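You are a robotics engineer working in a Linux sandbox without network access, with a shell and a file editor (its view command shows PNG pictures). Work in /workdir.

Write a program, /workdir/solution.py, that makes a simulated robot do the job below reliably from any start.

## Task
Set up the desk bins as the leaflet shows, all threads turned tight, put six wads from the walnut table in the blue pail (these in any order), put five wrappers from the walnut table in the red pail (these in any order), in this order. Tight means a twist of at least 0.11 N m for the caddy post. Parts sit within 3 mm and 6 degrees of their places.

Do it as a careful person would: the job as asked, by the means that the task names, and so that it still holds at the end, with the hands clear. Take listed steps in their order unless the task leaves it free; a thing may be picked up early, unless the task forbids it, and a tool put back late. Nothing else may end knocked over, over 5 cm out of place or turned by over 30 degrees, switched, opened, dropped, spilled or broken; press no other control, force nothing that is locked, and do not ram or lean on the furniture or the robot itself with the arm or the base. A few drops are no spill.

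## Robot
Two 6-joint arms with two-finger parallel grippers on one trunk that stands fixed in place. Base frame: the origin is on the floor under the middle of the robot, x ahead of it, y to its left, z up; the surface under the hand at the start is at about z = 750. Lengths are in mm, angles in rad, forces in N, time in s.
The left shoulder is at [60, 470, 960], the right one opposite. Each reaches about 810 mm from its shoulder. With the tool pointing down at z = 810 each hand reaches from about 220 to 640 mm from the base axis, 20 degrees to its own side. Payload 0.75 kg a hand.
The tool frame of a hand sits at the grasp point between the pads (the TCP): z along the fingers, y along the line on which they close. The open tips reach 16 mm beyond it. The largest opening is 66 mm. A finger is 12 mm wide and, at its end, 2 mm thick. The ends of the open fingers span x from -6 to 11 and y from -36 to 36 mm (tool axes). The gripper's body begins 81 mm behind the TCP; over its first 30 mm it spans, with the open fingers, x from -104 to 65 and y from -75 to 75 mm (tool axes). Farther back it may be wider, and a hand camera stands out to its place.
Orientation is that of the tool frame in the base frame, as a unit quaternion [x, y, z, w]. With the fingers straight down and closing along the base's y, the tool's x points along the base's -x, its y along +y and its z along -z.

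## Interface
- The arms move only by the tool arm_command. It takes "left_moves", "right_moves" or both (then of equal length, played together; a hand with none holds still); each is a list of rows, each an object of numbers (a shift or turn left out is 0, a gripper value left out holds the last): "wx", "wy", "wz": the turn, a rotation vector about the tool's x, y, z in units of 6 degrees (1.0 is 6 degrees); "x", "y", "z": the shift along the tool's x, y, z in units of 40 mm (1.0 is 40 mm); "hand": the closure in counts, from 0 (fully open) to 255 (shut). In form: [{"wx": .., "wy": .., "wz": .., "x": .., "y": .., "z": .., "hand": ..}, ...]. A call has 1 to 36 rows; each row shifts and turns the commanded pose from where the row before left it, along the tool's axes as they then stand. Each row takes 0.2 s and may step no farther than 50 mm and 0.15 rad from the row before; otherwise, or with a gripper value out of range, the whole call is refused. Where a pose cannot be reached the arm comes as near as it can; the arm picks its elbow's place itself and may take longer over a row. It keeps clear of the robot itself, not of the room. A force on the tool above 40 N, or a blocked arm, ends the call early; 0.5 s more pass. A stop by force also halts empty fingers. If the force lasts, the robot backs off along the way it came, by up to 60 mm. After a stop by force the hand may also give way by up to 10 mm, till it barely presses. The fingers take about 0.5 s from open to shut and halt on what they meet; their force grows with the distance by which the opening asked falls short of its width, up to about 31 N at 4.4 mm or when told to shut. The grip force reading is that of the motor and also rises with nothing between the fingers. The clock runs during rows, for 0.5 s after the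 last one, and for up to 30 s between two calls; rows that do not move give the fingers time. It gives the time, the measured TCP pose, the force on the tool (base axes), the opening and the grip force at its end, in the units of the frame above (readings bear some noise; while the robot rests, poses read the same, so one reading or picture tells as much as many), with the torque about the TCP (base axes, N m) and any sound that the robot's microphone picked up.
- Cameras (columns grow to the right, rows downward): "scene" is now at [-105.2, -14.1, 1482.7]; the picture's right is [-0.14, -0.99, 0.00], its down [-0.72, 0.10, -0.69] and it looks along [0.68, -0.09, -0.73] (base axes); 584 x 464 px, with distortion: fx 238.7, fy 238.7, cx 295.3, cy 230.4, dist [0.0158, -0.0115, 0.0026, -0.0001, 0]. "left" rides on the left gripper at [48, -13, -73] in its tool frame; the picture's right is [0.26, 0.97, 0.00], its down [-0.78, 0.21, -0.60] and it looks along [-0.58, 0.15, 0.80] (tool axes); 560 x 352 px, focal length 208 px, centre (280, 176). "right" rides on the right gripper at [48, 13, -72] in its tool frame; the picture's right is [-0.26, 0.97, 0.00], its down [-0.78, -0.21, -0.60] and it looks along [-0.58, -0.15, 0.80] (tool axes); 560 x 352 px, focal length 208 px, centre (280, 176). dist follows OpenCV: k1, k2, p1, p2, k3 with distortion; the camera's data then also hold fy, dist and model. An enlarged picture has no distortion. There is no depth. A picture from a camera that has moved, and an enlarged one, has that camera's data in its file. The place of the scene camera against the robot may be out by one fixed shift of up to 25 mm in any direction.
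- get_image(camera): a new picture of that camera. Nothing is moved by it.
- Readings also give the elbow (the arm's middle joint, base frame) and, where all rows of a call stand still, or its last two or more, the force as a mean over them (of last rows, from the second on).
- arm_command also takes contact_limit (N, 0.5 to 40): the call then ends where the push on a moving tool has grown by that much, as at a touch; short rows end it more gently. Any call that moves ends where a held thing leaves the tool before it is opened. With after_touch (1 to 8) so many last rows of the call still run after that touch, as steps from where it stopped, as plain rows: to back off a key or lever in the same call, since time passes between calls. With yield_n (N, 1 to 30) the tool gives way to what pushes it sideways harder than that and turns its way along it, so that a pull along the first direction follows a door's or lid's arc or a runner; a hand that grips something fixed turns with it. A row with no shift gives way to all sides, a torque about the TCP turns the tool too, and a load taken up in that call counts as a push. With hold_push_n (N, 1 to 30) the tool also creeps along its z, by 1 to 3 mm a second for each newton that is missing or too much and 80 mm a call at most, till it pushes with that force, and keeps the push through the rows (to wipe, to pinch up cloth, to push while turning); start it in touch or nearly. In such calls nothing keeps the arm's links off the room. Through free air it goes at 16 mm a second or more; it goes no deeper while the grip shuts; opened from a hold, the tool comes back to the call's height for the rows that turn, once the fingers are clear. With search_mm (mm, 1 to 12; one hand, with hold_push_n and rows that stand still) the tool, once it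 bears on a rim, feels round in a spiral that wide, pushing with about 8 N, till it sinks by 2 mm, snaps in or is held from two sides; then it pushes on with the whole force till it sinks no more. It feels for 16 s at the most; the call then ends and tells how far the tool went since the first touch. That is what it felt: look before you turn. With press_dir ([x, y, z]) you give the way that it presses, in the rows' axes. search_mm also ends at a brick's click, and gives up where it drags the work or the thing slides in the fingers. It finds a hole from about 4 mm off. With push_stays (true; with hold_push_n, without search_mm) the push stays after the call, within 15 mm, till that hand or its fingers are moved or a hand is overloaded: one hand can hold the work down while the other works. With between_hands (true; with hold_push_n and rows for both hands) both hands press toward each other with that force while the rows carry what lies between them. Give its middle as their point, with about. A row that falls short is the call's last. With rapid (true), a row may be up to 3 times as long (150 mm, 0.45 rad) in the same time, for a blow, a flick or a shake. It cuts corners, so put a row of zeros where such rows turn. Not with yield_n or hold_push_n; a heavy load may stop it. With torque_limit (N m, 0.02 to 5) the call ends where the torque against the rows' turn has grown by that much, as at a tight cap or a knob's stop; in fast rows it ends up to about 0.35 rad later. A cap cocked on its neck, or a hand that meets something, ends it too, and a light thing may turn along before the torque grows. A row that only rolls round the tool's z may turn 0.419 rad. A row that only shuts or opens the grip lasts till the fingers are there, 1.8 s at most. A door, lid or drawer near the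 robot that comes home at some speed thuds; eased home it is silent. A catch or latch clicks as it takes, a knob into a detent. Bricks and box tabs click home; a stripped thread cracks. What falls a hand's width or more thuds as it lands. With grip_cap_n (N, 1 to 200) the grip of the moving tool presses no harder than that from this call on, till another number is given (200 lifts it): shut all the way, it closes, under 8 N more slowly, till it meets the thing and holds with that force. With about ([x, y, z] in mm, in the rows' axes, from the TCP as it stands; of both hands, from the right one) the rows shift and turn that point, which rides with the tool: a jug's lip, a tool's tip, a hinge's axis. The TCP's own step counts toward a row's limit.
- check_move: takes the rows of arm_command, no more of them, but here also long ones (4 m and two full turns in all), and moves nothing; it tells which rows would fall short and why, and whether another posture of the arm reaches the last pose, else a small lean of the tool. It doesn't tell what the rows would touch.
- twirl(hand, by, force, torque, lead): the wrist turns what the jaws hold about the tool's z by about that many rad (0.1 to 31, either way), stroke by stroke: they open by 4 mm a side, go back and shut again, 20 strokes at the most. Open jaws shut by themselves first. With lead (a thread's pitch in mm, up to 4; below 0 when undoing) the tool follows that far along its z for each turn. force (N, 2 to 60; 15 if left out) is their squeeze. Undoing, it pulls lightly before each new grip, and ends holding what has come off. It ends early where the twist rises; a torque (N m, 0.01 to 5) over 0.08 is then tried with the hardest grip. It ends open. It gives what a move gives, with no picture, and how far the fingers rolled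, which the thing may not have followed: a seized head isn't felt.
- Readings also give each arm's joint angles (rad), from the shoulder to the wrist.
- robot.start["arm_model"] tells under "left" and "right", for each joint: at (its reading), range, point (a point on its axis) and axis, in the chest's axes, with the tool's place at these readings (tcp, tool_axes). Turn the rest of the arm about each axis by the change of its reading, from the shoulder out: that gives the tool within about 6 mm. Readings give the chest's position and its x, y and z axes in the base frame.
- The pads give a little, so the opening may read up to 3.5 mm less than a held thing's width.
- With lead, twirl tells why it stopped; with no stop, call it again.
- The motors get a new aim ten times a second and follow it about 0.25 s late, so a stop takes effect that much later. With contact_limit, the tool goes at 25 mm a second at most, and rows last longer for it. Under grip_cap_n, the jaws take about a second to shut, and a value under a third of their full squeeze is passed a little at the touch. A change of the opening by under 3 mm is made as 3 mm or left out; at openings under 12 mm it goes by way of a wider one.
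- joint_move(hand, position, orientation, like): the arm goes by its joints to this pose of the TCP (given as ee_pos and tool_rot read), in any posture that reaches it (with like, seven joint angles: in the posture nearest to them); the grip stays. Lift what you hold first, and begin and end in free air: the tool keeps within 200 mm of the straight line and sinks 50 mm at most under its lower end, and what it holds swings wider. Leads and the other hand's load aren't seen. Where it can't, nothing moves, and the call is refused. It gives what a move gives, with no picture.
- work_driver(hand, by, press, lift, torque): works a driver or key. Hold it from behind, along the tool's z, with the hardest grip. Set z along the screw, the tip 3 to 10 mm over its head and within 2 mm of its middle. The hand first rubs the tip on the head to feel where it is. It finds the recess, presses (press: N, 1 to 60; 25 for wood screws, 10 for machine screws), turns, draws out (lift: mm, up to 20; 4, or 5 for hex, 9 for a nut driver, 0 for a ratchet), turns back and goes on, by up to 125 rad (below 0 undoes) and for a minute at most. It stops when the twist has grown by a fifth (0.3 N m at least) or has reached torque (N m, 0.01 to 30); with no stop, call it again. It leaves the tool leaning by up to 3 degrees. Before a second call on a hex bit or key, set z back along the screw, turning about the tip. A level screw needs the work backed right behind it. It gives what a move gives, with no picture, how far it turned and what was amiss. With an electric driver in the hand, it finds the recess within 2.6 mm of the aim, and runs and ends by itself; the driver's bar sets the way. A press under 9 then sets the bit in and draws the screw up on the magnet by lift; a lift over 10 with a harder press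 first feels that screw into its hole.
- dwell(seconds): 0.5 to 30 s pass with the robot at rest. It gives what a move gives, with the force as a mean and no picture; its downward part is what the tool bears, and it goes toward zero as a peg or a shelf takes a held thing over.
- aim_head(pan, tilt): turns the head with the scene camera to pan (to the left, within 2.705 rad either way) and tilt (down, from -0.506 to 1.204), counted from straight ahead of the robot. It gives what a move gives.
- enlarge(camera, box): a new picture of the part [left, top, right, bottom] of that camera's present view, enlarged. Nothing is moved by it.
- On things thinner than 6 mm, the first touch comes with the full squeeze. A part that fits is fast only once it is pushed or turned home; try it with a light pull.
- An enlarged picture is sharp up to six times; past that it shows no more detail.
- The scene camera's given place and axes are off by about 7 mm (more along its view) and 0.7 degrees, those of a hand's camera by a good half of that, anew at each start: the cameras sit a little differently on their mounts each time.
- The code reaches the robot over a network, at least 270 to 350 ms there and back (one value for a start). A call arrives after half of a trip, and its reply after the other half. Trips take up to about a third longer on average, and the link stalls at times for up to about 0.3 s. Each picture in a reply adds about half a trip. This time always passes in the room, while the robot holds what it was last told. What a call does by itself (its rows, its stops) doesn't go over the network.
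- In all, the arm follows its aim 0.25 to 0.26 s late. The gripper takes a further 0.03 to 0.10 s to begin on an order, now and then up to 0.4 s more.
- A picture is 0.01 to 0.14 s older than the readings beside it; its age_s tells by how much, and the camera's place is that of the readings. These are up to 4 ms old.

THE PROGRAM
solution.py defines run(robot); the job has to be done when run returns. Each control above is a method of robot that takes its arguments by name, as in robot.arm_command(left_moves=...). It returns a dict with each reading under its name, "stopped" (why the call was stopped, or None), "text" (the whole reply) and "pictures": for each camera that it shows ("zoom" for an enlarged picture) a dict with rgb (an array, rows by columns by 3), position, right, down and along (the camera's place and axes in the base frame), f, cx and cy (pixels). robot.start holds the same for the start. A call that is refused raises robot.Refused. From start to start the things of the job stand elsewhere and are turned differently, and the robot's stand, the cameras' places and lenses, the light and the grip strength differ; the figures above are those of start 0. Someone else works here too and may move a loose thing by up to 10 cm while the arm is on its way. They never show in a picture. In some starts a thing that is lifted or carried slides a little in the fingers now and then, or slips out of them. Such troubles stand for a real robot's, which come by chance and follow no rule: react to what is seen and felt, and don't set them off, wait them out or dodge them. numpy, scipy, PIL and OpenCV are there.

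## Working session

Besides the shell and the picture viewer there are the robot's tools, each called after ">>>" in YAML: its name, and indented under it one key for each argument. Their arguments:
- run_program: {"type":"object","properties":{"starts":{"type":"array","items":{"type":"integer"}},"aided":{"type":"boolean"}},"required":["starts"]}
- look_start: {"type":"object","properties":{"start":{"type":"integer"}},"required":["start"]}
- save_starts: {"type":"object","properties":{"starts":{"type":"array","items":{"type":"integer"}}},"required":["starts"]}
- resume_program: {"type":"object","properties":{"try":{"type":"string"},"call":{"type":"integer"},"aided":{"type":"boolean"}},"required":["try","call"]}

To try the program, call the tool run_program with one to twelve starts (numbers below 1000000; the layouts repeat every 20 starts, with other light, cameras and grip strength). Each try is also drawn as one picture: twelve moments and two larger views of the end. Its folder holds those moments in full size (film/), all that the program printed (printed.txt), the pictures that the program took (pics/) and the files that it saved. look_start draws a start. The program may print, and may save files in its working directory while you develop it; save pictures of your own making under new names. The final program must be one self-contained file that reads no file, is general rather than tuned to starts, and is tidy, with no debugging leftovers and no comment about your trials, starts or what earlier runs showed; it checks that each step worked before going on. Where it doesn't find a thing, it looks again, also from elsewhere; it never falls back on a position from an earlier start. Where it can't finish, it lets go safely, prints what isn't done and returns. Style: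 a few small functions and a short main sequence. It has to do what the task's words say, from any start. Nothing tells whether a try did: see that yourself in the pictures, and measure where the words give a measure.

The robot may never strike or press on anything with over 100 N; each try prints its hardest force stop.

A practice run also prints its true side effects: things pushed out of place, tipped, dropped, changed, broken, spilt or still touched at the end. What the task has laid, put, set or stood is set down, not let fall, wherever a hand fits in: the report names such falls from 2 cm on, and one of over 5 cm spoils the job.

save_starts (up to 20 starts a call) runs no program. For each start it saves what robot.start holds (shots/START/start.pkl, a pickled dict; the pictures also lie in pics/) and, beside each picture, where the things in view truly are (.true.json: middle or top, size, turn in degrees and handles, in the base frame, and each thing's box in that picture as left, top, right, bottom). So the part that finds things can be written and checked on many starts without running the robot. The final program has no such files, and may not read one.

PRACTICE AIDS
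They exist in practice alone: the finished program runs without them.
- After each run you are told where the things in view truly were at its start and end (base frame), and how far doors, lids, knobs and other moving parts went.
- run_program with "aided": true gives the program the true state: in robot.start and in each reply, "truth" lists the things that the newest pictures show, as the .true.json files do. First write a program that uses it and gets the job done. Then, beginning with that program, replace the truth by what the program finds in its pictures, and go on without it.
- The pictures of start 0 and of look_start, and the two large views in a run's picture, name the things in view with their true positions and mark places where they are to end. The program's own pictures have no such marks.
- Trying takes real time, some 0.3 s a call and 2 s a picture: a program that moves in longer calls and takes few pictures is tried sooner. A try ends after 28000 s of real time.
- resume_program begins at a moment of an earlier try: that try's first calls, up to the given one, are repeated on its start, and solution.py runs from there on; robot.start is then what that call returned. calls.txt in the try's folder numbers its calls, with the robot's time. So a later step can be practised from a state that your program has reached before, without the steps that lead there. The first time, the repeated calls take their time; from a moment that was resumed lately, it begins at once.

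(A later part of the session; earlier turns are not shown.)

```bash
cd /workdir && cat src/70_handling.py
```

```text
# ---------------------------------------------------------------- taking and setting down

STAND_OFF, HEADROOM = 65.0, 40.0  # room for the hand to draw back where it takes a thing, and where it puts it
IN_HAND = np.array([4, 4, 4, 0.006, 0.006, 0.006])
SWIVELS = np.array([0, -12, 12, -25, 25]) * DEG
LEANS, UPRIGHT = np.arange(-60, 61, 10) * DEG, np.zeros(1)
ALL_ROUND, ACROSS = np.arange(0, 360, 15) * DEG, np.arange(-30, 31, 10) * DEG
MID_PAD = slide(x=-2.3)  # a curved wall turns in the fingers unless it meets the pads in their middle


@dataclass(eq=False)
class Grips:
    """Poses of the tool in a part's frame, the opening to come with, the widths that mean a hold, and each pose's drawback."""
    poses: np.ndarray
    opening: float
    widths: tuple
    drawbacks: np.ndarray = 0.0
    sweep: bool = False
    margin: float = 3.0

    @property
    def costs(self):
        return self.drawbacks + 1.5 * np.arccos(np.clip(-self.poses[:, 2, 2], -1, 1)) ** 2

    def upright(self):
        return Grips(self.poses[self.poses[:, 2, 2] < -0.99], self.opening, self.widths)


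def from_above(places, leans=LEANS):
    """Tool poses at these places that close along their y, either way round, and lean about it."""
    return (np.reshape(places, (-1, 1, 1, 4, 4)) @ DOWN @ spin(Z, np.array([[0], [np.pi]])) @ spin(Y, leans)).reshape(-1, 4, 4)


def all_round(radius, z, slope=0.0):
    return spin(Z, ALL_ROUND) @ slide(0, radius, z) @ spin(X, -slope)


def resting(poses, opening, height):
    """The tool poses, raised till the lower fingertip is at this height."""
    tips = apply(poses, block((-3.5, 8), (-opening / 2 - 2, opening / 2 + 2), (16,)))
    return slide(z=height - tips[..., 2].min(1)) @ poses


def litter_grips(turns, leans):
    turn, offset = block(turns, (-5, 0, 5)).T
    poses = resting(from_above(slide(offset) @ spin(Z, turn), leans), 66, 2.5)
    return Grips(poses, 66, (12, 58), np.repeat(0.8 * turn ** 2 + abs(offset) / 30, 2 * len(leans)), sweep=True)


def sign_grips(side):
    """By an upper corner, with the hand leaning far out to that side and its camera low."""
    poses = slide(25 * side, 0, 41) @ spin(Z, np.pi * (side > 0)) @ DOWN @ spin(Y, np.array([-52, -56, -60]) * DEG)
    return Grips(poses, 13, (1.5, 7), np.array([1, 0, 0]), margin=0)


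GRIPS = {'pail': Grips(from_above(all_round(56.2, 113, 4.4 * DEG)) @ MID_PAD, 30, (0.3, 10)),
         'ring': Grips(resting(from_above(all_round(57.6, 0)), 0, 3), 34, (5, 16)),
         'knob': Grips(from_above(all_round(0, 24)[:12], LEANS[1:-1]), 62, (33, 43)),
         'post': Grips(from_above(all_round(0, 92)[:12], LEANS[2:-2]), 46, (17, 25)),
         'sign': sign_grips(1),
         'wad': litter_grips(np.arange(-90, 76, 15) * DEG, LEANS),
         'wrapper': litter_grips(ACROSS, UPRIGHT)}
ASLANT = litter_grips(ACROSS, LEANS)  # a last resort, as leaning fingers have a poor hold of a wrapper


def grips_of(part):
    return BY_ONE_WALL if part is CADDY else GRIPS[part.name.split()[-1]]


def merits(bench, arm, part, place, grips, wanted, room=HEADROOM):
    """How well each wanted grip serves with the part at this place; minus infinity where it does not."""
    merit = np.full(len(grips.poses), -np.inf)
    rows = np.flatnonzero(wanted)
    angles = arm.angles_for(place @ grips.poses[rows, None] @ slide(z=[0, -25, -room]))
    free = leeway(angles).min(1) * (np.ptp(angles, axis=1).max(1) < 1)
    rows, angles, free = rows[free > 0.02], angles[free > 0.02], free[free > 0.02]
    gaps = bench.room({part: place}).clearance(arm, angles, grips.opening, enough=12).reshape(-1, 3).min(1)
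    merit[rows] = np.where(gaps > grips.margin, gaps / 12 + 2 * np.minimum(free, 0.3), -np.inf)
    return merit


def choose(bench, part, grips, arms, places=None, start=None):
    """The best arm, grip and place for taking the part from where it is, or from start, to one of the places; or None."""
    options = []
    for arm in arms:
        merit = merits(bench, arm, part, bench.poses[part] if start is None else start, grips, np.ones(len(grips.poses)), STAND_OFF)
        merit += bench.vary(0.15, len(merit)) - grips.costs
        best = np.isfinite(merit) & (merit >= np.sort(merit)[-min(len(merit), 400 // len([0] if places is None else places) + 20)])
        for place in [None] if places is None else places:
            total = merit if place is None else merit + merits(bench, arm, part, place, grips, best)
            options.append((total.max(), arm, grips.poses[total.argmax()], place))
    merit, *choice = max(options, key=lambda option: option[0])
    return choice if np.isfinite(merit) else None


def choose_along(bench, part, grips, track):
    """The best arm and grip for leading the part along a track of poses; or None."""
    options = []
    for arm in bench.arms:
        jumps = abs(np.diff(arm.angles_for(track[:, None] @ grips.poses), axis=0)).max((0, 2))
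        merit = np.where(jumps < 0.6, bench.vary(0.15, len(jumps)) - grips.costs, -np.inf)
        for place in track:
            merit += 2 * merits(bench, arm, part, place, grips, np.isfinite(merit), STAND_OFF) / len(track)
        options.append((merit.max(), arm, grips.poses[merit.argmax()]))
    merit, *choice = max(options, key=lambda option: option[0])
    return choice if np.isfinite(merit) else None


def examine(bench, arm, part):
    """Measures a part with the hand's camera; tells whether it was where it had been thought to be."""
    guess = bench.poses[part]
    if part.name in ('wad', 'wrapper'):
        view = arm.look(apply(guess, circle(70, 10)))
        found = TableMap(view, guess[0, 3] + np.array([-75, 75]), guess[1, 3] + np.array([-75, 75]), bench.kit()).litter(bench.leaflet)
        pose = min((pose for name, pose in found if name == part.name), key=lambda pose: distance(pose, guess), default=None)
        if pose is None:
            bench.decoys.append(guess)
        else:
            pose = on_table(*pose[:2, 3], yaw_of(guess) + (part.name == 'wrapper') * wrap(2 * (yaw_of(pose) - yaw_of(guess))) / 2)
    else:
        view, shape = arm.look(apply(guess, part.corners * [1.2, 1.2, 1])), bench.shape(part)
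        if part in SIGNS:  # the hand's camera sees it edge on, and tells only how far ahead it is
            pose = match(bench.look(apply(guess, circle(60, 20))), shape, guess)
            pose = pose if pose is None else fit([(view, shape)], pose, AHEAD, (6, 3, 1.5))[0]
        else:
            pose = match(view, in_any_colour(shape) if bench.failures % 4 == 3 and part is not CADDY else shape, guess)
    if pose is None:
        if part is not CADDY:
            del bench.poses[part]
        raise Trouble(f'the {part.name} is no longer where it was')
    bench.poses[part] = pose
    return distance(pose, guess) < 15 and abs(wrap(yaw_of(pose) - yaw_of(guess))) < 20 * DEG


def sweep_up(arm):
    """Shuts the fingers gently with their tips on the table, to catch a thing that is widest at its foot."""
    step = arm.angles_for(slide(z=-2) @ arm.pose) - arm.angles
    for _ in range(10):
        if arm.force[Z] < 5.5:
            arm.send([arm.aim + step])
    arm.grip(0, grip_cap_n=12)
    arm.relax()


def approach(bench, arm, part, grip):
    """Brings the open hand before the part and looks at it; gives False if it has moved and must be thought over."""
    park(bench, but=arm)
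    arm.grip(66)
    travel(bench, arm, arm.angles_for(bench.poses[part] @ grip @ slide(z=-STAND_OFF)))
    return examine(bench, arm, part)


def close_in(bench, arm, part, grips, grip):
    """Brings the fingers round the part and shuts them; gives False if it has moved."""
    if not approach(bench, arm, part, grip) or leeway(arm.angles_for(bench.poses[part] @ grip)) < 0:
        return False
    tool = bench.poses[part] @ grip
    arm.grip(grips.opening)
    arm.go(tool @ slide(z=-28))
    arm.settle(tool @ slide(z=-28), 3.5 if grips.sweep else 1.5)
    arm.go(tool, 8, contact_limit=10)
    if np.linalg.norm(change_between(arm.pose, tool)[:3]) > (13 if grips.sweep else 7):
        arm.go(tool @ slide(z=-STAND_OFF))
        raise Trouble(f'the fingers met something on their way to the {part.name}')
    if grips.sweep:
        sweep_up(arm)
    arm.load, arm.load_pose = part, inverse(arm.pose) @ bench.poses.pop(part)
    arm.grip(0, grip_cap_n=20 if grips.sweep else 200)
    if not grips.widths[0] < arm.opening < grips.widths[1]:
        release(bench, arm, grips.opening)
        raise Trouble(f'the fingers missed the {part.name}')
    return True


def take(bench, arm, part, grips, grip):
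    if not close_in(bench, arm, part, grips, grip):
        return False
    start = arm.pose
    stopped = arm.go(slide(z=15) @ start, 6)
    if stopped or arm.opening < grips.widths[0]:
        if stopped:
            arm.go(start, 6, contact_limit=8)
        release(bench, arm, grips.opening)
        raise Trouble(f'the {part.name} did not come up')
    if part.sunk:
        arm.go(slide(z=part.sunk + 15) @ start, 10)
    return True


def between(start, end, count=12):
    return np.array([nudged(start, share * change_between(start, end)) for share in np.linspace(0, 1, count)])


def lead_to(bench, part, grips, goal):
    """Slides the part to the goal without lifting it; gives False if no grip serves all the way."""
    choice = choose_along(bench, part, grips, between(bench.poses[part], goal))
    if choice and close_in(bench, choice[0], part, grips, choice[1]):
        arm = choice[0]
        arm.follow(arm.angles_for(between(arm.pose @ arm.load_pose, goal) @ inverse(arm.load_pose)), 12)
        if part is CADDY:
            arm.insist(holding(arm, goal))
        release(bench, arm, grips.opening)
        bench.poses[part] = goal
    return bool(choice)


def release(bench, arm, opening):
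    """Lets go of the load where it is and backs out."""
    arm.relax()
    bench.poses[arm.load], arm.load = arm.pose @ arm.load_pose, None
    arm.back_out(opening)


def strain(arm, pose):
    """How unlikely it is that the load has come to this pose: it swivels between the pads more readily than it slides or tips."""
    moved = change_between(np.eye(4), inverse(arm.pose) @ pose @ inverse(arm.load_pose))
    return 0.05 + np.linalg.norm(moved[:3]) / 120 + 0.7 * np.hypot(moved[3], moved[5]) + 0.15 * abs(moved[4])


def locate_load(bench, arm, sunk=0.0):
    """Measures how the part lies in the hand, with the hand's camera and the scene camera together."""
    part, guess = replace(arm.load, sunk=sunk), arm.pose @ arm.load_pose
    corners = apply(guess, part.corners * 1.2)
    if arm.load in (KNOB, POST):  # their gloss takes on other colours
        part = in_any_colour(part)
    sights = [(arm.look(corners), part)]
    if arm.load is not KNOB:  # which the hand hides from the scene camera
        sights.append((bench.look(corners), part))
    pose, share = fit(sights, guess, IN_HAND, (4, 3, 2, 1.2))
    for swivel in SWIVELS if share < (0.5 if arm.load is POST else 0.8) else ():
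        other, better = fit(sights, arm.pose @ spin(Y, swivel) @ arm.load_pose, FREE, (12, 8, 4, 2, 1.2))
        if better - strain(arm, other) > share:
            pose, share = other, better - strain(arm, other)
    if share < 0.35:
        raise Trouble(f'the {part.name} is not seen in the hand')
    arm.load_pose = inverse(arm.pose) @ pose


def holding(arm, place, above=0.0):
    """The tool's pose that has the load so far above a place."""
    return slide(z=above) @ place @ inverse(arm.load_pose)


def set_down(bench, arm, place):
    opening = grips_of(arm.load).opening
    travel(bench, arm, arm.angles_for(holding(arm, place, 22)))
    if arm.load in LOOSE:
        locate_load(bench, arm)
        arm.go(holding(arm, place, 12))
    arm.go(holding(arm, place, -1.5 if arm.load in LOOSE else 7), 8, contact_limit=8)
    release(bench, arm, opening)


def free_spots(bench, part, near, keep_out=None):
    """Bare places on the table for the part, the nearest to a point first."""
    spots = bench.map.bare_spots(min(part.radius + 12, 70))
    points = np.insert(spots, 2, TABLE + 10, axis=1)[:, None]
    spots = spots[bench.room({part: None}).gaps(points, 120, 0)[:, 0] > part.radius + 22]
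    spots = spots[(spots[:, 0] > PLATFORM_X + part.radius + 25) & (spots[:, 0] < 700)]
    if keep_out is not None:
        spots = spots[depth_in(keep_out, spots) < -part.radius]
    return spots[np.argsort(np.linalg.norm(spots - near, axis=1))]


def shift_to(bench, part, spots, suits):
    """Moves the part to the first of the spots where it can be put so that it suits; gives False if there is none."""
    start, grips, refused = bench.poses[part], replace(grips_of(part), opening=max(grips_of(part).opening, 44)), []
    arms = [arm for arm in bench.arms if choose(bench, part, grips, [arm])]
    for spot in spots if arms else ():
        if len(refused) < 25 and all(np.linalg.norm(spot - other) > 35 for other in refused):
            places = [place for place in on_table(*spot, yaw_of(start) + ALL_ROUND[::3]) if suits(place)]
            choice = choose(bench, part, grips, arms, places) if places else None
            if choice:
                arm, grip, place = choice
                if take(bench, arm, part, grips, grip):
                    set_down(bench, arm, place)
                return True
            refused.append(spot)
    return False


def stays_clear(room, track, points):
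    """Tells whether these points, led along a track of poses, keep off all things or come no nearer to them."""
    gaps = room.gaps(apply(track, points), table=0).min(1)
    return gaps.min() > min(gaps[0] - 2, 8)


def in_easy_reach(arm, spots, farthest=540):
    away = np.linalg.norm(spots - arm.shoulder[:2, 3], axis=1)
    return (away > 270) & (away < farthest)


def pick_for(bench, part, grips, arm, places=None):
    """Takes the part with a grip that serves for one of the places, setting it down on the way if need be."""
    for _ in range(5):
        if arm.load is part:
            return
        if part not in bench.poses:
            look_for(bench, part)
        choice = choose(bench, part, grips, [arm], places)
        if choice:
            take(bench, arm, part, grips, choice[1])
            continue
        for farthest in () if part.sunk else (540, 600, 660, 700):
            spots = free_spots(bench, part, bench.poses[part][:2, 3])
            if shift_to(bench, part, spots[in_easy_reach(arm, spots, farthest)], lambda place: choose(bench, part, grips, [arm], places, place)):
                break
        else:
            raise Trouble(f'there is no way to take the {part.name}')
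    raise Trouble(f'the {part.name} could not be taken')


def best_place(bench, arm, places):
    """The place that is best to reach with the load as it is held."""
    grip = Grips(inverse(arm.load_pose)[None], grips_of(arm.load).opening, ())
    return max(places, key=lambda place: max(merits(bench, arm, arm.load, place, grip, [True])[0], -9)
               - 0.2 * abs(arm.angles_for(holding(arm, place)) - arm.angles).max())


def put_aside(bench, arm):
    """Sets the load down on a free spot."""
    travel(bench, arm, arm.home)
    bench.survey()
    spots = free_spots(bench, arm.load, arm.pose[:2, 3])
    spots = spots[in_easy_reach(arm, spots, 620)]
    places = [place for spot in spots[::1 + len(spots) // 8] for place in on_table(*spot, ALL_ROUND[::3])]
    if not places:
        raise Trouble(f'there is no room for the {arm.load.name}')
    set_down(bench, arm, best_place(bench, arm, places))


def hand_over(bench, giver, taker, grips, meeting, place):
    """The taker takes the giver's load in the air, with a grip that serves for the place."""
    part = giver.load
    travel(bench, giver, giver.angles_for(holding(giver, meeting)))
    locate_load(bench, giver)
    giver.settle(holding(giver, meeting), 1.5)
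    bench.poses[part] = giver.pose @ giver.load_pose
    choice = choose(bench, part, grips, [taker], place[None])
    if not (choice and close_in(bench, taker, part, grips, choice[1])):
        raise Trouble(f'the {part.name} cannot be handed over')
    release(bench, giver, grips.opening)
    del bench.poses[part]
```

```bash
cd /workdir && cat src/30_vision.py
```

```text
# ---------------------------------------------------------------- seeing

HUES = {'red': (-5, 14, 0.42), 'orange': (25, 11, 0.58), 'yellow': (54, 16, 0.35),
        'green': (130, 35, 0.25), 'blue': (217, 18, 0.45)}  # hue, its spread, least saturation
ON_TABLE = np.array([30, 30, 0.01, 1e-5, 1e-5, 0.3])  # how far a pose may differ from its guess
STANDING = np.array([30, 30, 3, 1e-5, 1e-5, 0.3])
AHEAD = np.array([5, 0.01, 0.01, 1e-5, 1e-5, 1e-5])
FREE = np.array([30, 30, 30, 0.3, 0.3, 0.3])


class View:
    """A picture and the pose of its camera; hidden marks the pixels that show the robot's fingers."""

    def __init__(self, picture, pose):
        self.rgb = cv2.GaussianBlur(picture['rgb'].astype(np.float32), (0, 0), 0.9)
        self.hsv = cv2.cvtColor(self.rgb, cv2.COLOR_RGB2HSV)
        self.f, self.centre, self.pose = picture['f'], np.array([picture['cx'], picture['cy']]) - 0.5, pose
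        self.hidden = np.zeros(self.rgb.shape[:2], np.uint8)
        self.masks = {}

    def project(self, points):
        local = (points - self.pose[:3, 3]) @ self.pose[:3, :3]
        return self.centre + self.f * local[..., :2] / np.maximum(local[..., 2:], 5)

    def at_height(self, pixels, z):
        ray = np.insert((np.asarray(pixels) - self.centre) / self.f, 2, 1, axis=-1) @ self.pose[:3, :3].T
        return self.pose[:3, 3] + ray * (z - self.pose[2, 3]) / np.minimum(ray[..., 2:], -0.05)

    def scale(self, points):
        """Pixels to the mm."""
        return self.f / np.maximum((points - self.pose[:3, 3]) @ self.pose[:3, 2], 5)

    def mask(self, colour):
        if colour not in self.masks:
            hue, saturation, value = cv2.split(self.hsv)
            if colour == 'any':
                mask = value >= 0
            elif colour in ('grey', 'lit'):  # no warmer than the robot's own black
                warmth = (self.rgb[..., 0] - self.rgb[..., 2] - 1) / (value + 0.01)
                mask = (saturation < 0.42) & (warmth < np.clip(np.median(np.r_[warmth[self.hidden > 0], 0]), 0.08, 0.3))
            else:
                middle, spread, least = HUES[colour]
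                mask = (abs((hue - middle + 180) % 360 - 180) < spread) & (saturation > least) & (value > 14)
            self.masks[colour] = (mask & (self.hidden == 0)).astype(np.uint8)
        return self.masks[colour]

    def cover(self, points, image=None, value=1):
        """Paints the convex hull of the points."""
        image = np.zeros_like(self.hidden) if image is None else image
        hull = cv2.convexHull(np.clip(self.project(points) * 16, -1e6, 1e6).round().astype(np.int32))
        return cv2.fillConvexPoly(image, hull, value, shift=4)

    def silhouette(self, part, pose, colour=None, above=0):
        image = np.zeros_like(self.hidden)
        for piece in (piece for piece in part.pieces if piece.colour != 'lit'):
            area = self.cover(apply(pose, piece.above(above)))
            if piece.window is not None:
                area &= self.cover(apply(pose, piece.window))
            image[area > 0] = not piece.hole and colour in (None, piece.colour)
        return image


def sample(image, pixels, outside=0):
    pixels = pixels.astype(np.float32)
    return cv2.remap(image, pixels[..., 0], pixels[..., 1], cv2.INTER_LINEAR, borderValue=outside)


def depth_in(hull, pixels):
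    """How far the pixels lie inside a convex polygon."""
    along = unit(np.roll(hull, -1, 0) - hull)
    inward = np.stack([-along[:, 1], along[:, 0]], 1)
    return (pixels @ inward.T - (hull * inward).sum(1)).min(1)


def hull_of(view, points):
    pixels = view.project(points)
    order = cv2.convexHull(pixels.astype(np.float32), returnPoints=False)[:, 0]
    return order, pixels[order]


def outline(view, part, pose):
    """For each piece: its colour, the points on its visible outline and their outward normals in the picture."""
    hulls = {piece: hull_of(view, apply(pose, piece.corners)) for piece in part.pieces}
    for index, (piece, (order, hull)) in enumerate(hulls.items()):
        steps = np.roll(hull, -1, 0) - hull
        ends = np.cumsum(np.linalg.norm(steps, axis=1))
        places = np.interp(np.linspace(0, ends[-1], int(np.clip(ends[-1] / 5, 24, 160)), endpoint=False),
                           np.r_[0, ends], np.arange(len(ends) + 1))
        side = places.astype(int)
        corners = piece.corners[order]
        points = corners[side] + (np.roll(corners, -1, 0) - corners)[side] * (places - side)[:, None]
        normals = unit(np.stack([steps[side, 1], -steps[side, 0]], 1))
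        pixels = view.project(apply(pose, points))
        seen = points[:, 2] >= part.sunk
        if piece.window is None:
            covers = [cover for other, (_, cover) in hulls.items() if other is not piece and other.window is None]
        else:
            seen &= depth_in(hull_of(view, apply(pose, piece.window))[1], pixels) > 2
            covers = [hull_of(view, apply(pose, other.above(points[0, 2])))[1] for other in part.pieces[index:]
                      if other.window is None and other.corners[:, 2].max() > points[0, 2] + 1]
        for cover in covers:
            seen &= depth_in(cover, pixels) < -1
        if seen.any() and piece.colour != 'cover':
            yield piece.colour, points[seen], normals[seen] * (-1 if piece.hole else 1)


def find_edges(view, colour, pixels, normals, reach):
    """Seeks the edge of a colour along each normal; gives where it is, whether it was found, and whether it is in view."""
    offsets = np.arange(-reach - 3, reach + 3.1, 0.5)
    line = pixels[:, None] + normals[:, None] * offsets[:, None]
    across = 1.5 * np.stack([-normals[:, 1], normals[:, 0]], 1)[:, None]
    rgb = sum(sample(view.rgb, line + k * across) for k in (-1, 0, 1)) / 3
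    steps, inside = rgb[:, 5:-7] - rgb[:, 7:-5], sample(view.mask(colour).astype(np.float32), line)
    slope = steps.mean(2) if colour == 'lit' else np.linalg.norm(steps, axis=2)
    apart = 1 if colour == 'lit' else 1 - 0.8 * inside[:, 12:]
    free = sample((view.hidden == 0).astype(np.float32), line) > 0.99
    free = free[:, :-12] & free[:, 12:] & free[:, 6:-6]
    offsets = offsets[6:-6]
    score = slope * inside[:, :-12] * apart * free * np.exp(-0.5 * (offsets / reach) ** 2)
    score = score[:, 1:-1] * (slope[:, 1:-1] >= np.maximum(slope[:, :-2], slope[:, 2:]))
    best, rows = score.argmax(1) + 1, np.arange(len(pixels))
    before, peak, after = (slope[rows, best + k] for k in (-1, 0, 1))
    offset = offsets[best] + 0.25 * (before - after) / np.minimum(before - 2 * peak + after, -1e-6)
    return pixels + normals * offset[:, None], score.max(1) > 0.5, free[:, len(offsets) // 2]


def fit(sights, guess, spread, reaches=(7, 4, 2, 1.2), edges=outline):
    """Draws the outline of a shape onto the edges in the pictures; sights are pairs of a view and the shape.

    Gives the pose and the share of the visible outline that lies on an edge.
    """
    pose, share = guess, 0.0
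    if getattr(sights[0][1], 'round', False):
        spread = np.r_[spread[:5], 1e-5]
    for reach in reaches:
        matches, in_view = [], 0
        for view, shape in sights:
            for colour, points, normals in edges(view, shape, pose):
                placed = apply(pose, points)
                span = float(np.clip(reach * np.median(view.scale(placed)), 2, 40))
                targets, found, free = find_edges(view, colour, view.project(placed), normals, span)
                matches.append((view, points[found], normals[found], targets[found], span))
                in_view += free.sum()
        for _ in range(4):
            normal, gradient, close = np.diag(spread ** -2.0), change_between(pose, guess) / spread ** 2, 0
            for view, points, normals, targets, span in matches:
                placed = apply(pose, points)
                pixels, scale = view.project(placed), view.scale(placed)
                miss = ((targets - pixels) * normals).sum(1)
                outward = -((pixels - view.centre) * normals).sum(1) / view.f
                pull = np.column_stack([normals, outward]) @ view.pose[:3, :3].T * scale[:, None]
                rows = np.hstack([pull, np.cross(placed - pose[:3, 3], pull)])
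                weight = 0.3 / (1 + (miss / max(0.7, span / 4)) ** 2)
                normal += rows.T @ (rows * weight[:, None])
                gradient += rows.T @ (weight * miss)
                close += (abs(miss) < np.maximum(1.2, 0.7 * scale)).sum()
            pose = nudged(pose, np.linalg.solve(normal, gradient))
            share = close / max(in_view, 30)
    return pose, share


def best_shift(view, part, pose, slack):
    """Slides the part's silhouette over the mask of its colour; gives the best score and the pose there."""
    middle = apply(pose, [0, 0, part.height / 2])
    margin = int(np.clip(5 * view.scale(middle), 2, 12))
    shape, whole = view.silhouette(part, pose, part.colour, part.sunk), view.silhouette(part, pose, part.colour)
    around = cv2.dilate(shape, np.ones((2 * margin + 1,) * 2, np.uint8))
    if shape.sum() < 20:
        return -1.0, pose
    x, y, width, height = cv2.boundingRect(around)
    around &= 1 - whole
    template = (shape / shape.sum() - 0.7 * around / max(around.sum(), 1))[y:y + height, x:x + width]
    pad = int(slack * view.scale(middle)) + 1
    mask = np.pad(view.mask(part.colour), pad)[y:y + height + 2 * pad, x:x + width + 2 * pad]
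    scores = cv2.matchTemplate(mask.astype(np.float32), template.astype(np.float32), cv2.TM_CCORR)
    _, score, _, peak = cv2.minMaxLoc(scores)
    moved = view.at_height(view.project(middle) + np.array(peak) - pad, middle[2])
    return score, slide(*(moved - middle)) @ pose


def blobs(view, mask, z, least_area):
    """The middles, at height z, of the mask's patches that are at least so large (mm^2)."""
    _, _, stats, middles = cv2.connectedComponentsWithStats(mask)
    points = view.at_height(middles[1:], z)
    return points[stats[1:, cv2.CC_STAT_AREA] > least_area * view.scale(points) ** 2]


def search(view, part, guesses, slack):
    """The best match of a part near any of the guessed poses, and its score."""
    score, pose = max((best_shift(view, part, guess, slack) for guess in guesses), key=lambda found: found[0], default=(-1, None))
    return (score, pose) if pose is None else best_shift(view, part, pose, 15)


def match(view, part, guess):
    """The pose of a part that is at the guess or near it; else None."""
    pose, share = fit([(view, part)], guess, ON_TABLE)
    if share < 0.6:
        fits = [fit([(view, part)], start, STANDING) for start in (guess, search(view, part, [guess], 35)[1])]
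        pose, share = max(fits, key=lambda found: found[1])
    return pose if share > 0.5 else None


def find_owl(view, pose):
    """The pose of a pail with the yaw that its owl shows; None where the owl does not face the camera."""
    facing = on_table(*pose[:2, 3], np.arctan2(*(view.pose - pose)[1::-1, 3]) + np.pi / 2, pose[2, 3] - TABLE)
    degrees, z = np.meshgrid(np.arange(-75, 75.1, 0.5), np.arange(36, 92.0))
    wall = (48.8 + 0.077 * z)[..., None] * np.stack([np.sin(degrees * DEG), -np.cos(degrees * DEG), 0 * z], -1)
    rgb = sample(view.rgb, view.project(apply(facing, wall + z[..., None] * [0, 0, 1]))) + 1
    pattern = np.zeros(z.shape, np.float32)
    for middle, height, half_width, half_height, pale in OWL:
        pattern[np.hypot((degrees - middle) / half_width, (z - height) / half_height) < 1] = pale
    pattern = cv2.GaussianBlur(pattern, (0, 0), 1.5)[:, abs(degrees[0] + 5) < 18.1]
    scores = cv2.matchTemplate(rgb.min(2) / rgb.max(2), pattern, cv2.TM_CCOEFF_NORMED)[0]
    return facing @ spin(Z, (degrees[0, scores.argmax()] + 23) * DEG) if scores.max() > 0.6 else None


def stitch(tiles):
    """One picture from enlarged pictures that share a camera."""
    f = tiles[0]['f']
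    corners = np.array([(np.array(corner) - [tile['cx'], tile['cy']]) * f / tile['f']
                        for tile in tiles for corner in ((0, 0), tile['rgb'].shape[1::-1])])
    cx, cy = -corners.min(0)
    rgb = np.zeros((*np.ptp(corners, axis=0).astype(int)[::-1], 3), np.uint8)
    for tile in tiles:
        k = f / tile['f']
        warp = np.array([[k, 0, cx - 0.5 - k * (tile['cx'] - 0.5)], [0, k, cy - 0.5 - k * (tile['cy'] - 0.5)]])
        cv2.warpAffine(tile['rgb'], warp, rgb.shape[1::-1], rgb, borderMode=cv2.BORDER_TRANSPARENT)
    return dict(tiles[0], rgb=rgb, cx=cx, cy=cy)


def disc(diameter):
    return cv2.getStructuringElement(cv2.MORPH_ELLIPSE, (int(diameter) | 1,) * 2)


class TableMap:
    """A view redrawn as from straight above, at the height of the litter, without the parts that are known."""

    def __init__(self, view, xs, ys, known, whole_table=False):
        self.eye, self.cell = view.pose[:3, 3], 1.5 if whole_table else 0.5
        grid = np.meshgrid(np.arange(*xs, self.cell), np.arange(*ys, self.cell), [TABLE + 12], indexing='ij')
        self.points = np.stack(grid, -1)[:, :, 0]
        pixels = view.project(self.points)
        blur = 0.4 * self.cell * view.scale(self.points.mean((0, 1)))
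        colour = np.log((8 if whole_table else 30) + sample(cv2.GaussianBlur(view.rgb, (0, 0), blur) if blur > 0.8 else view.rgb, pixels))
        covered = view.hidden | (view.hsv[..., 2] < 0.5)
        for part, pose in known.items():
            covered |= view.silhouette(part, pose)
        self.open = 1 - cv2.dilate(sample(covered, pixels, 1), self.disc(13 if whole_table else 7))
        if whole_table:
            self.sides = self.find_sides(colour)
            self.open &= (self.points[..., 1] > self.sides[0]) & (self.points[..., 1] < self.sides[1])
        self.light = colour.mean(2)
        grain = abs(self.light - cv2.GaussianBlur(self.light, (0, 0), 2.5))
        self.rough = (cv2.GaussianBlur(grain, (0, 0), 2) > (0.04 if whole_table else 0.025)) & self.open
        self.yellow = sample(view.mask('yellow'), pixels)
        self.bare = self.open & (1 - cv2.morphologyEx(self.rough, cv2.MORPH_OPEN, self.disc(10)))

    def disc(self, diameter):
        return disc(diameter / self.cell)

    def find_sides(self, colour):
        """The y of the table's right and left edge."""
        steps = np.linalg.norm(np.roll(colour, 4, 1) - np.roll(colour, -4, 1), axis=2)
        edges = self.points[0, np.ma.median(np.ma.array(steps, mask=self.open == 0), axis=0).filled(1) > 0.13, 1]
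        return max(edges[edges < -430], default=TABLE_Y[0]), min(edges[edges > 430], default=TABLE_Y[1])

    def leaflet(self):
        """Points on the largest patterned thing at the back of the table, without what lies before its straight foot."""
        behind = (self.points[..., 0] > 640) & (abs(self.points[..., 1]) < 470)
        _, labels, stats, _ = cv2.connectedComponentsWithStats(self.rough & behind)
        cells = labels == 1 + np.argmax(np.r_[stats[1:, cv2.CC_STAT_AREA], 0])
        if cells.sum() < 2500:
            return np.empty((0, 2))
        points, foot = self.points[cells][:, :2], self.points[cells & (cells.cumsum(0) == 1)][:, :2]
        normals = spin(Z, np.arange(-30, 30, 0.5) * DEG)[:, :2, X]
        levels = normals @ foot.T
        support = (abs(levels[:, :, None] - levels[:, None]) < 2).sum(2)
        best = np.unravel_index(support.argmax(), support.shape)
        return points[points @ normals[best[0]] > levels[best] - 2]

    def litter(self, leaflet):
        """The kind and pose of each crumpled thing outside the leaflet's outline."""
        outside = depth_in(leaflet, self.points[..., :2].reshape(-1, 2)).reshape(self.open.shape) < -2
        solid = cv2.morphologyEx((self.rough | self.yellow & self.open) & outside, cv2.MORPH_CLOSE, self.disc(8))
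        count, labels = cv2.connectedComponents(cv2.morphologyEx(solid, cv2.MORPH_OPEN, self.disc(19)))
        for label in range(1, count):
            patch = labels == label
            around = self.light[(cv2.dilate(patch.astype(np.uint8), self.disc(22)) > patch) & (self.open > 0)]
            for cells in self.split(np.argwhere(patch)):
                points, yellow, light = (layer[tuple(cells.T)] for layer in (self.points, self.yellow, self.light))
                middle = points.mean(0)
                smear = 5 * (middle - self.eye)[:2] / (middle - self.eye)[2]
                sizes, axes = np.linalg.eigh(np.cov(points[:, :2].T) - np.outer(smear, smear))
                pale = len(around) and np.percentile(light, 85) > np.median(around) + 0.05
                if len(cells) * self.cell ** 2 > 600 and sizes[1] < 28 ** 2 and (pale or yellow.mean() > 0.22):
                    yield 'wrapper' if yellow.mean() > 0.22 else 'wad', on_table(*middle[:2], np.arctan2(axes[1, 1], axes[0, 1]))

    def split(self, cells):
        """Parts a patch that is too large or too long for one thing."""
        width, length = np.sqrt(abs(np.linalg.eigvalsh(np.cov(cells.T)))) * self.cell
        count = max(int(len(cells) * self.cell ** 2 / 2400 + 0.4), 1 + (width > 8 and 24 < length < 40))
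        if not 2 <= count <= 4:
            return [cells]
        labels = cv2.kmeans(cells.astype(np.float32), count, None, (cv2.TERM_CRITERIA_MAX_ITER, 20, 0), 3, cv2.KMEANS_PP_CENTERS)[1]
        return [cells[labels[:, 0] == k] for k in range(count)]

    def bare_spots(self, radius):
        """Places with nothing but table for that far round."""
        room = cv2.distanceTransform(np.pad(self.bare.astype(np.uint8), 1), cv2.DIST_L2, 5)[1:-1, 1:-1] * self.cell
        return self.points[::14, ::14][room[::14, ::14] > radius][:, :2]
```

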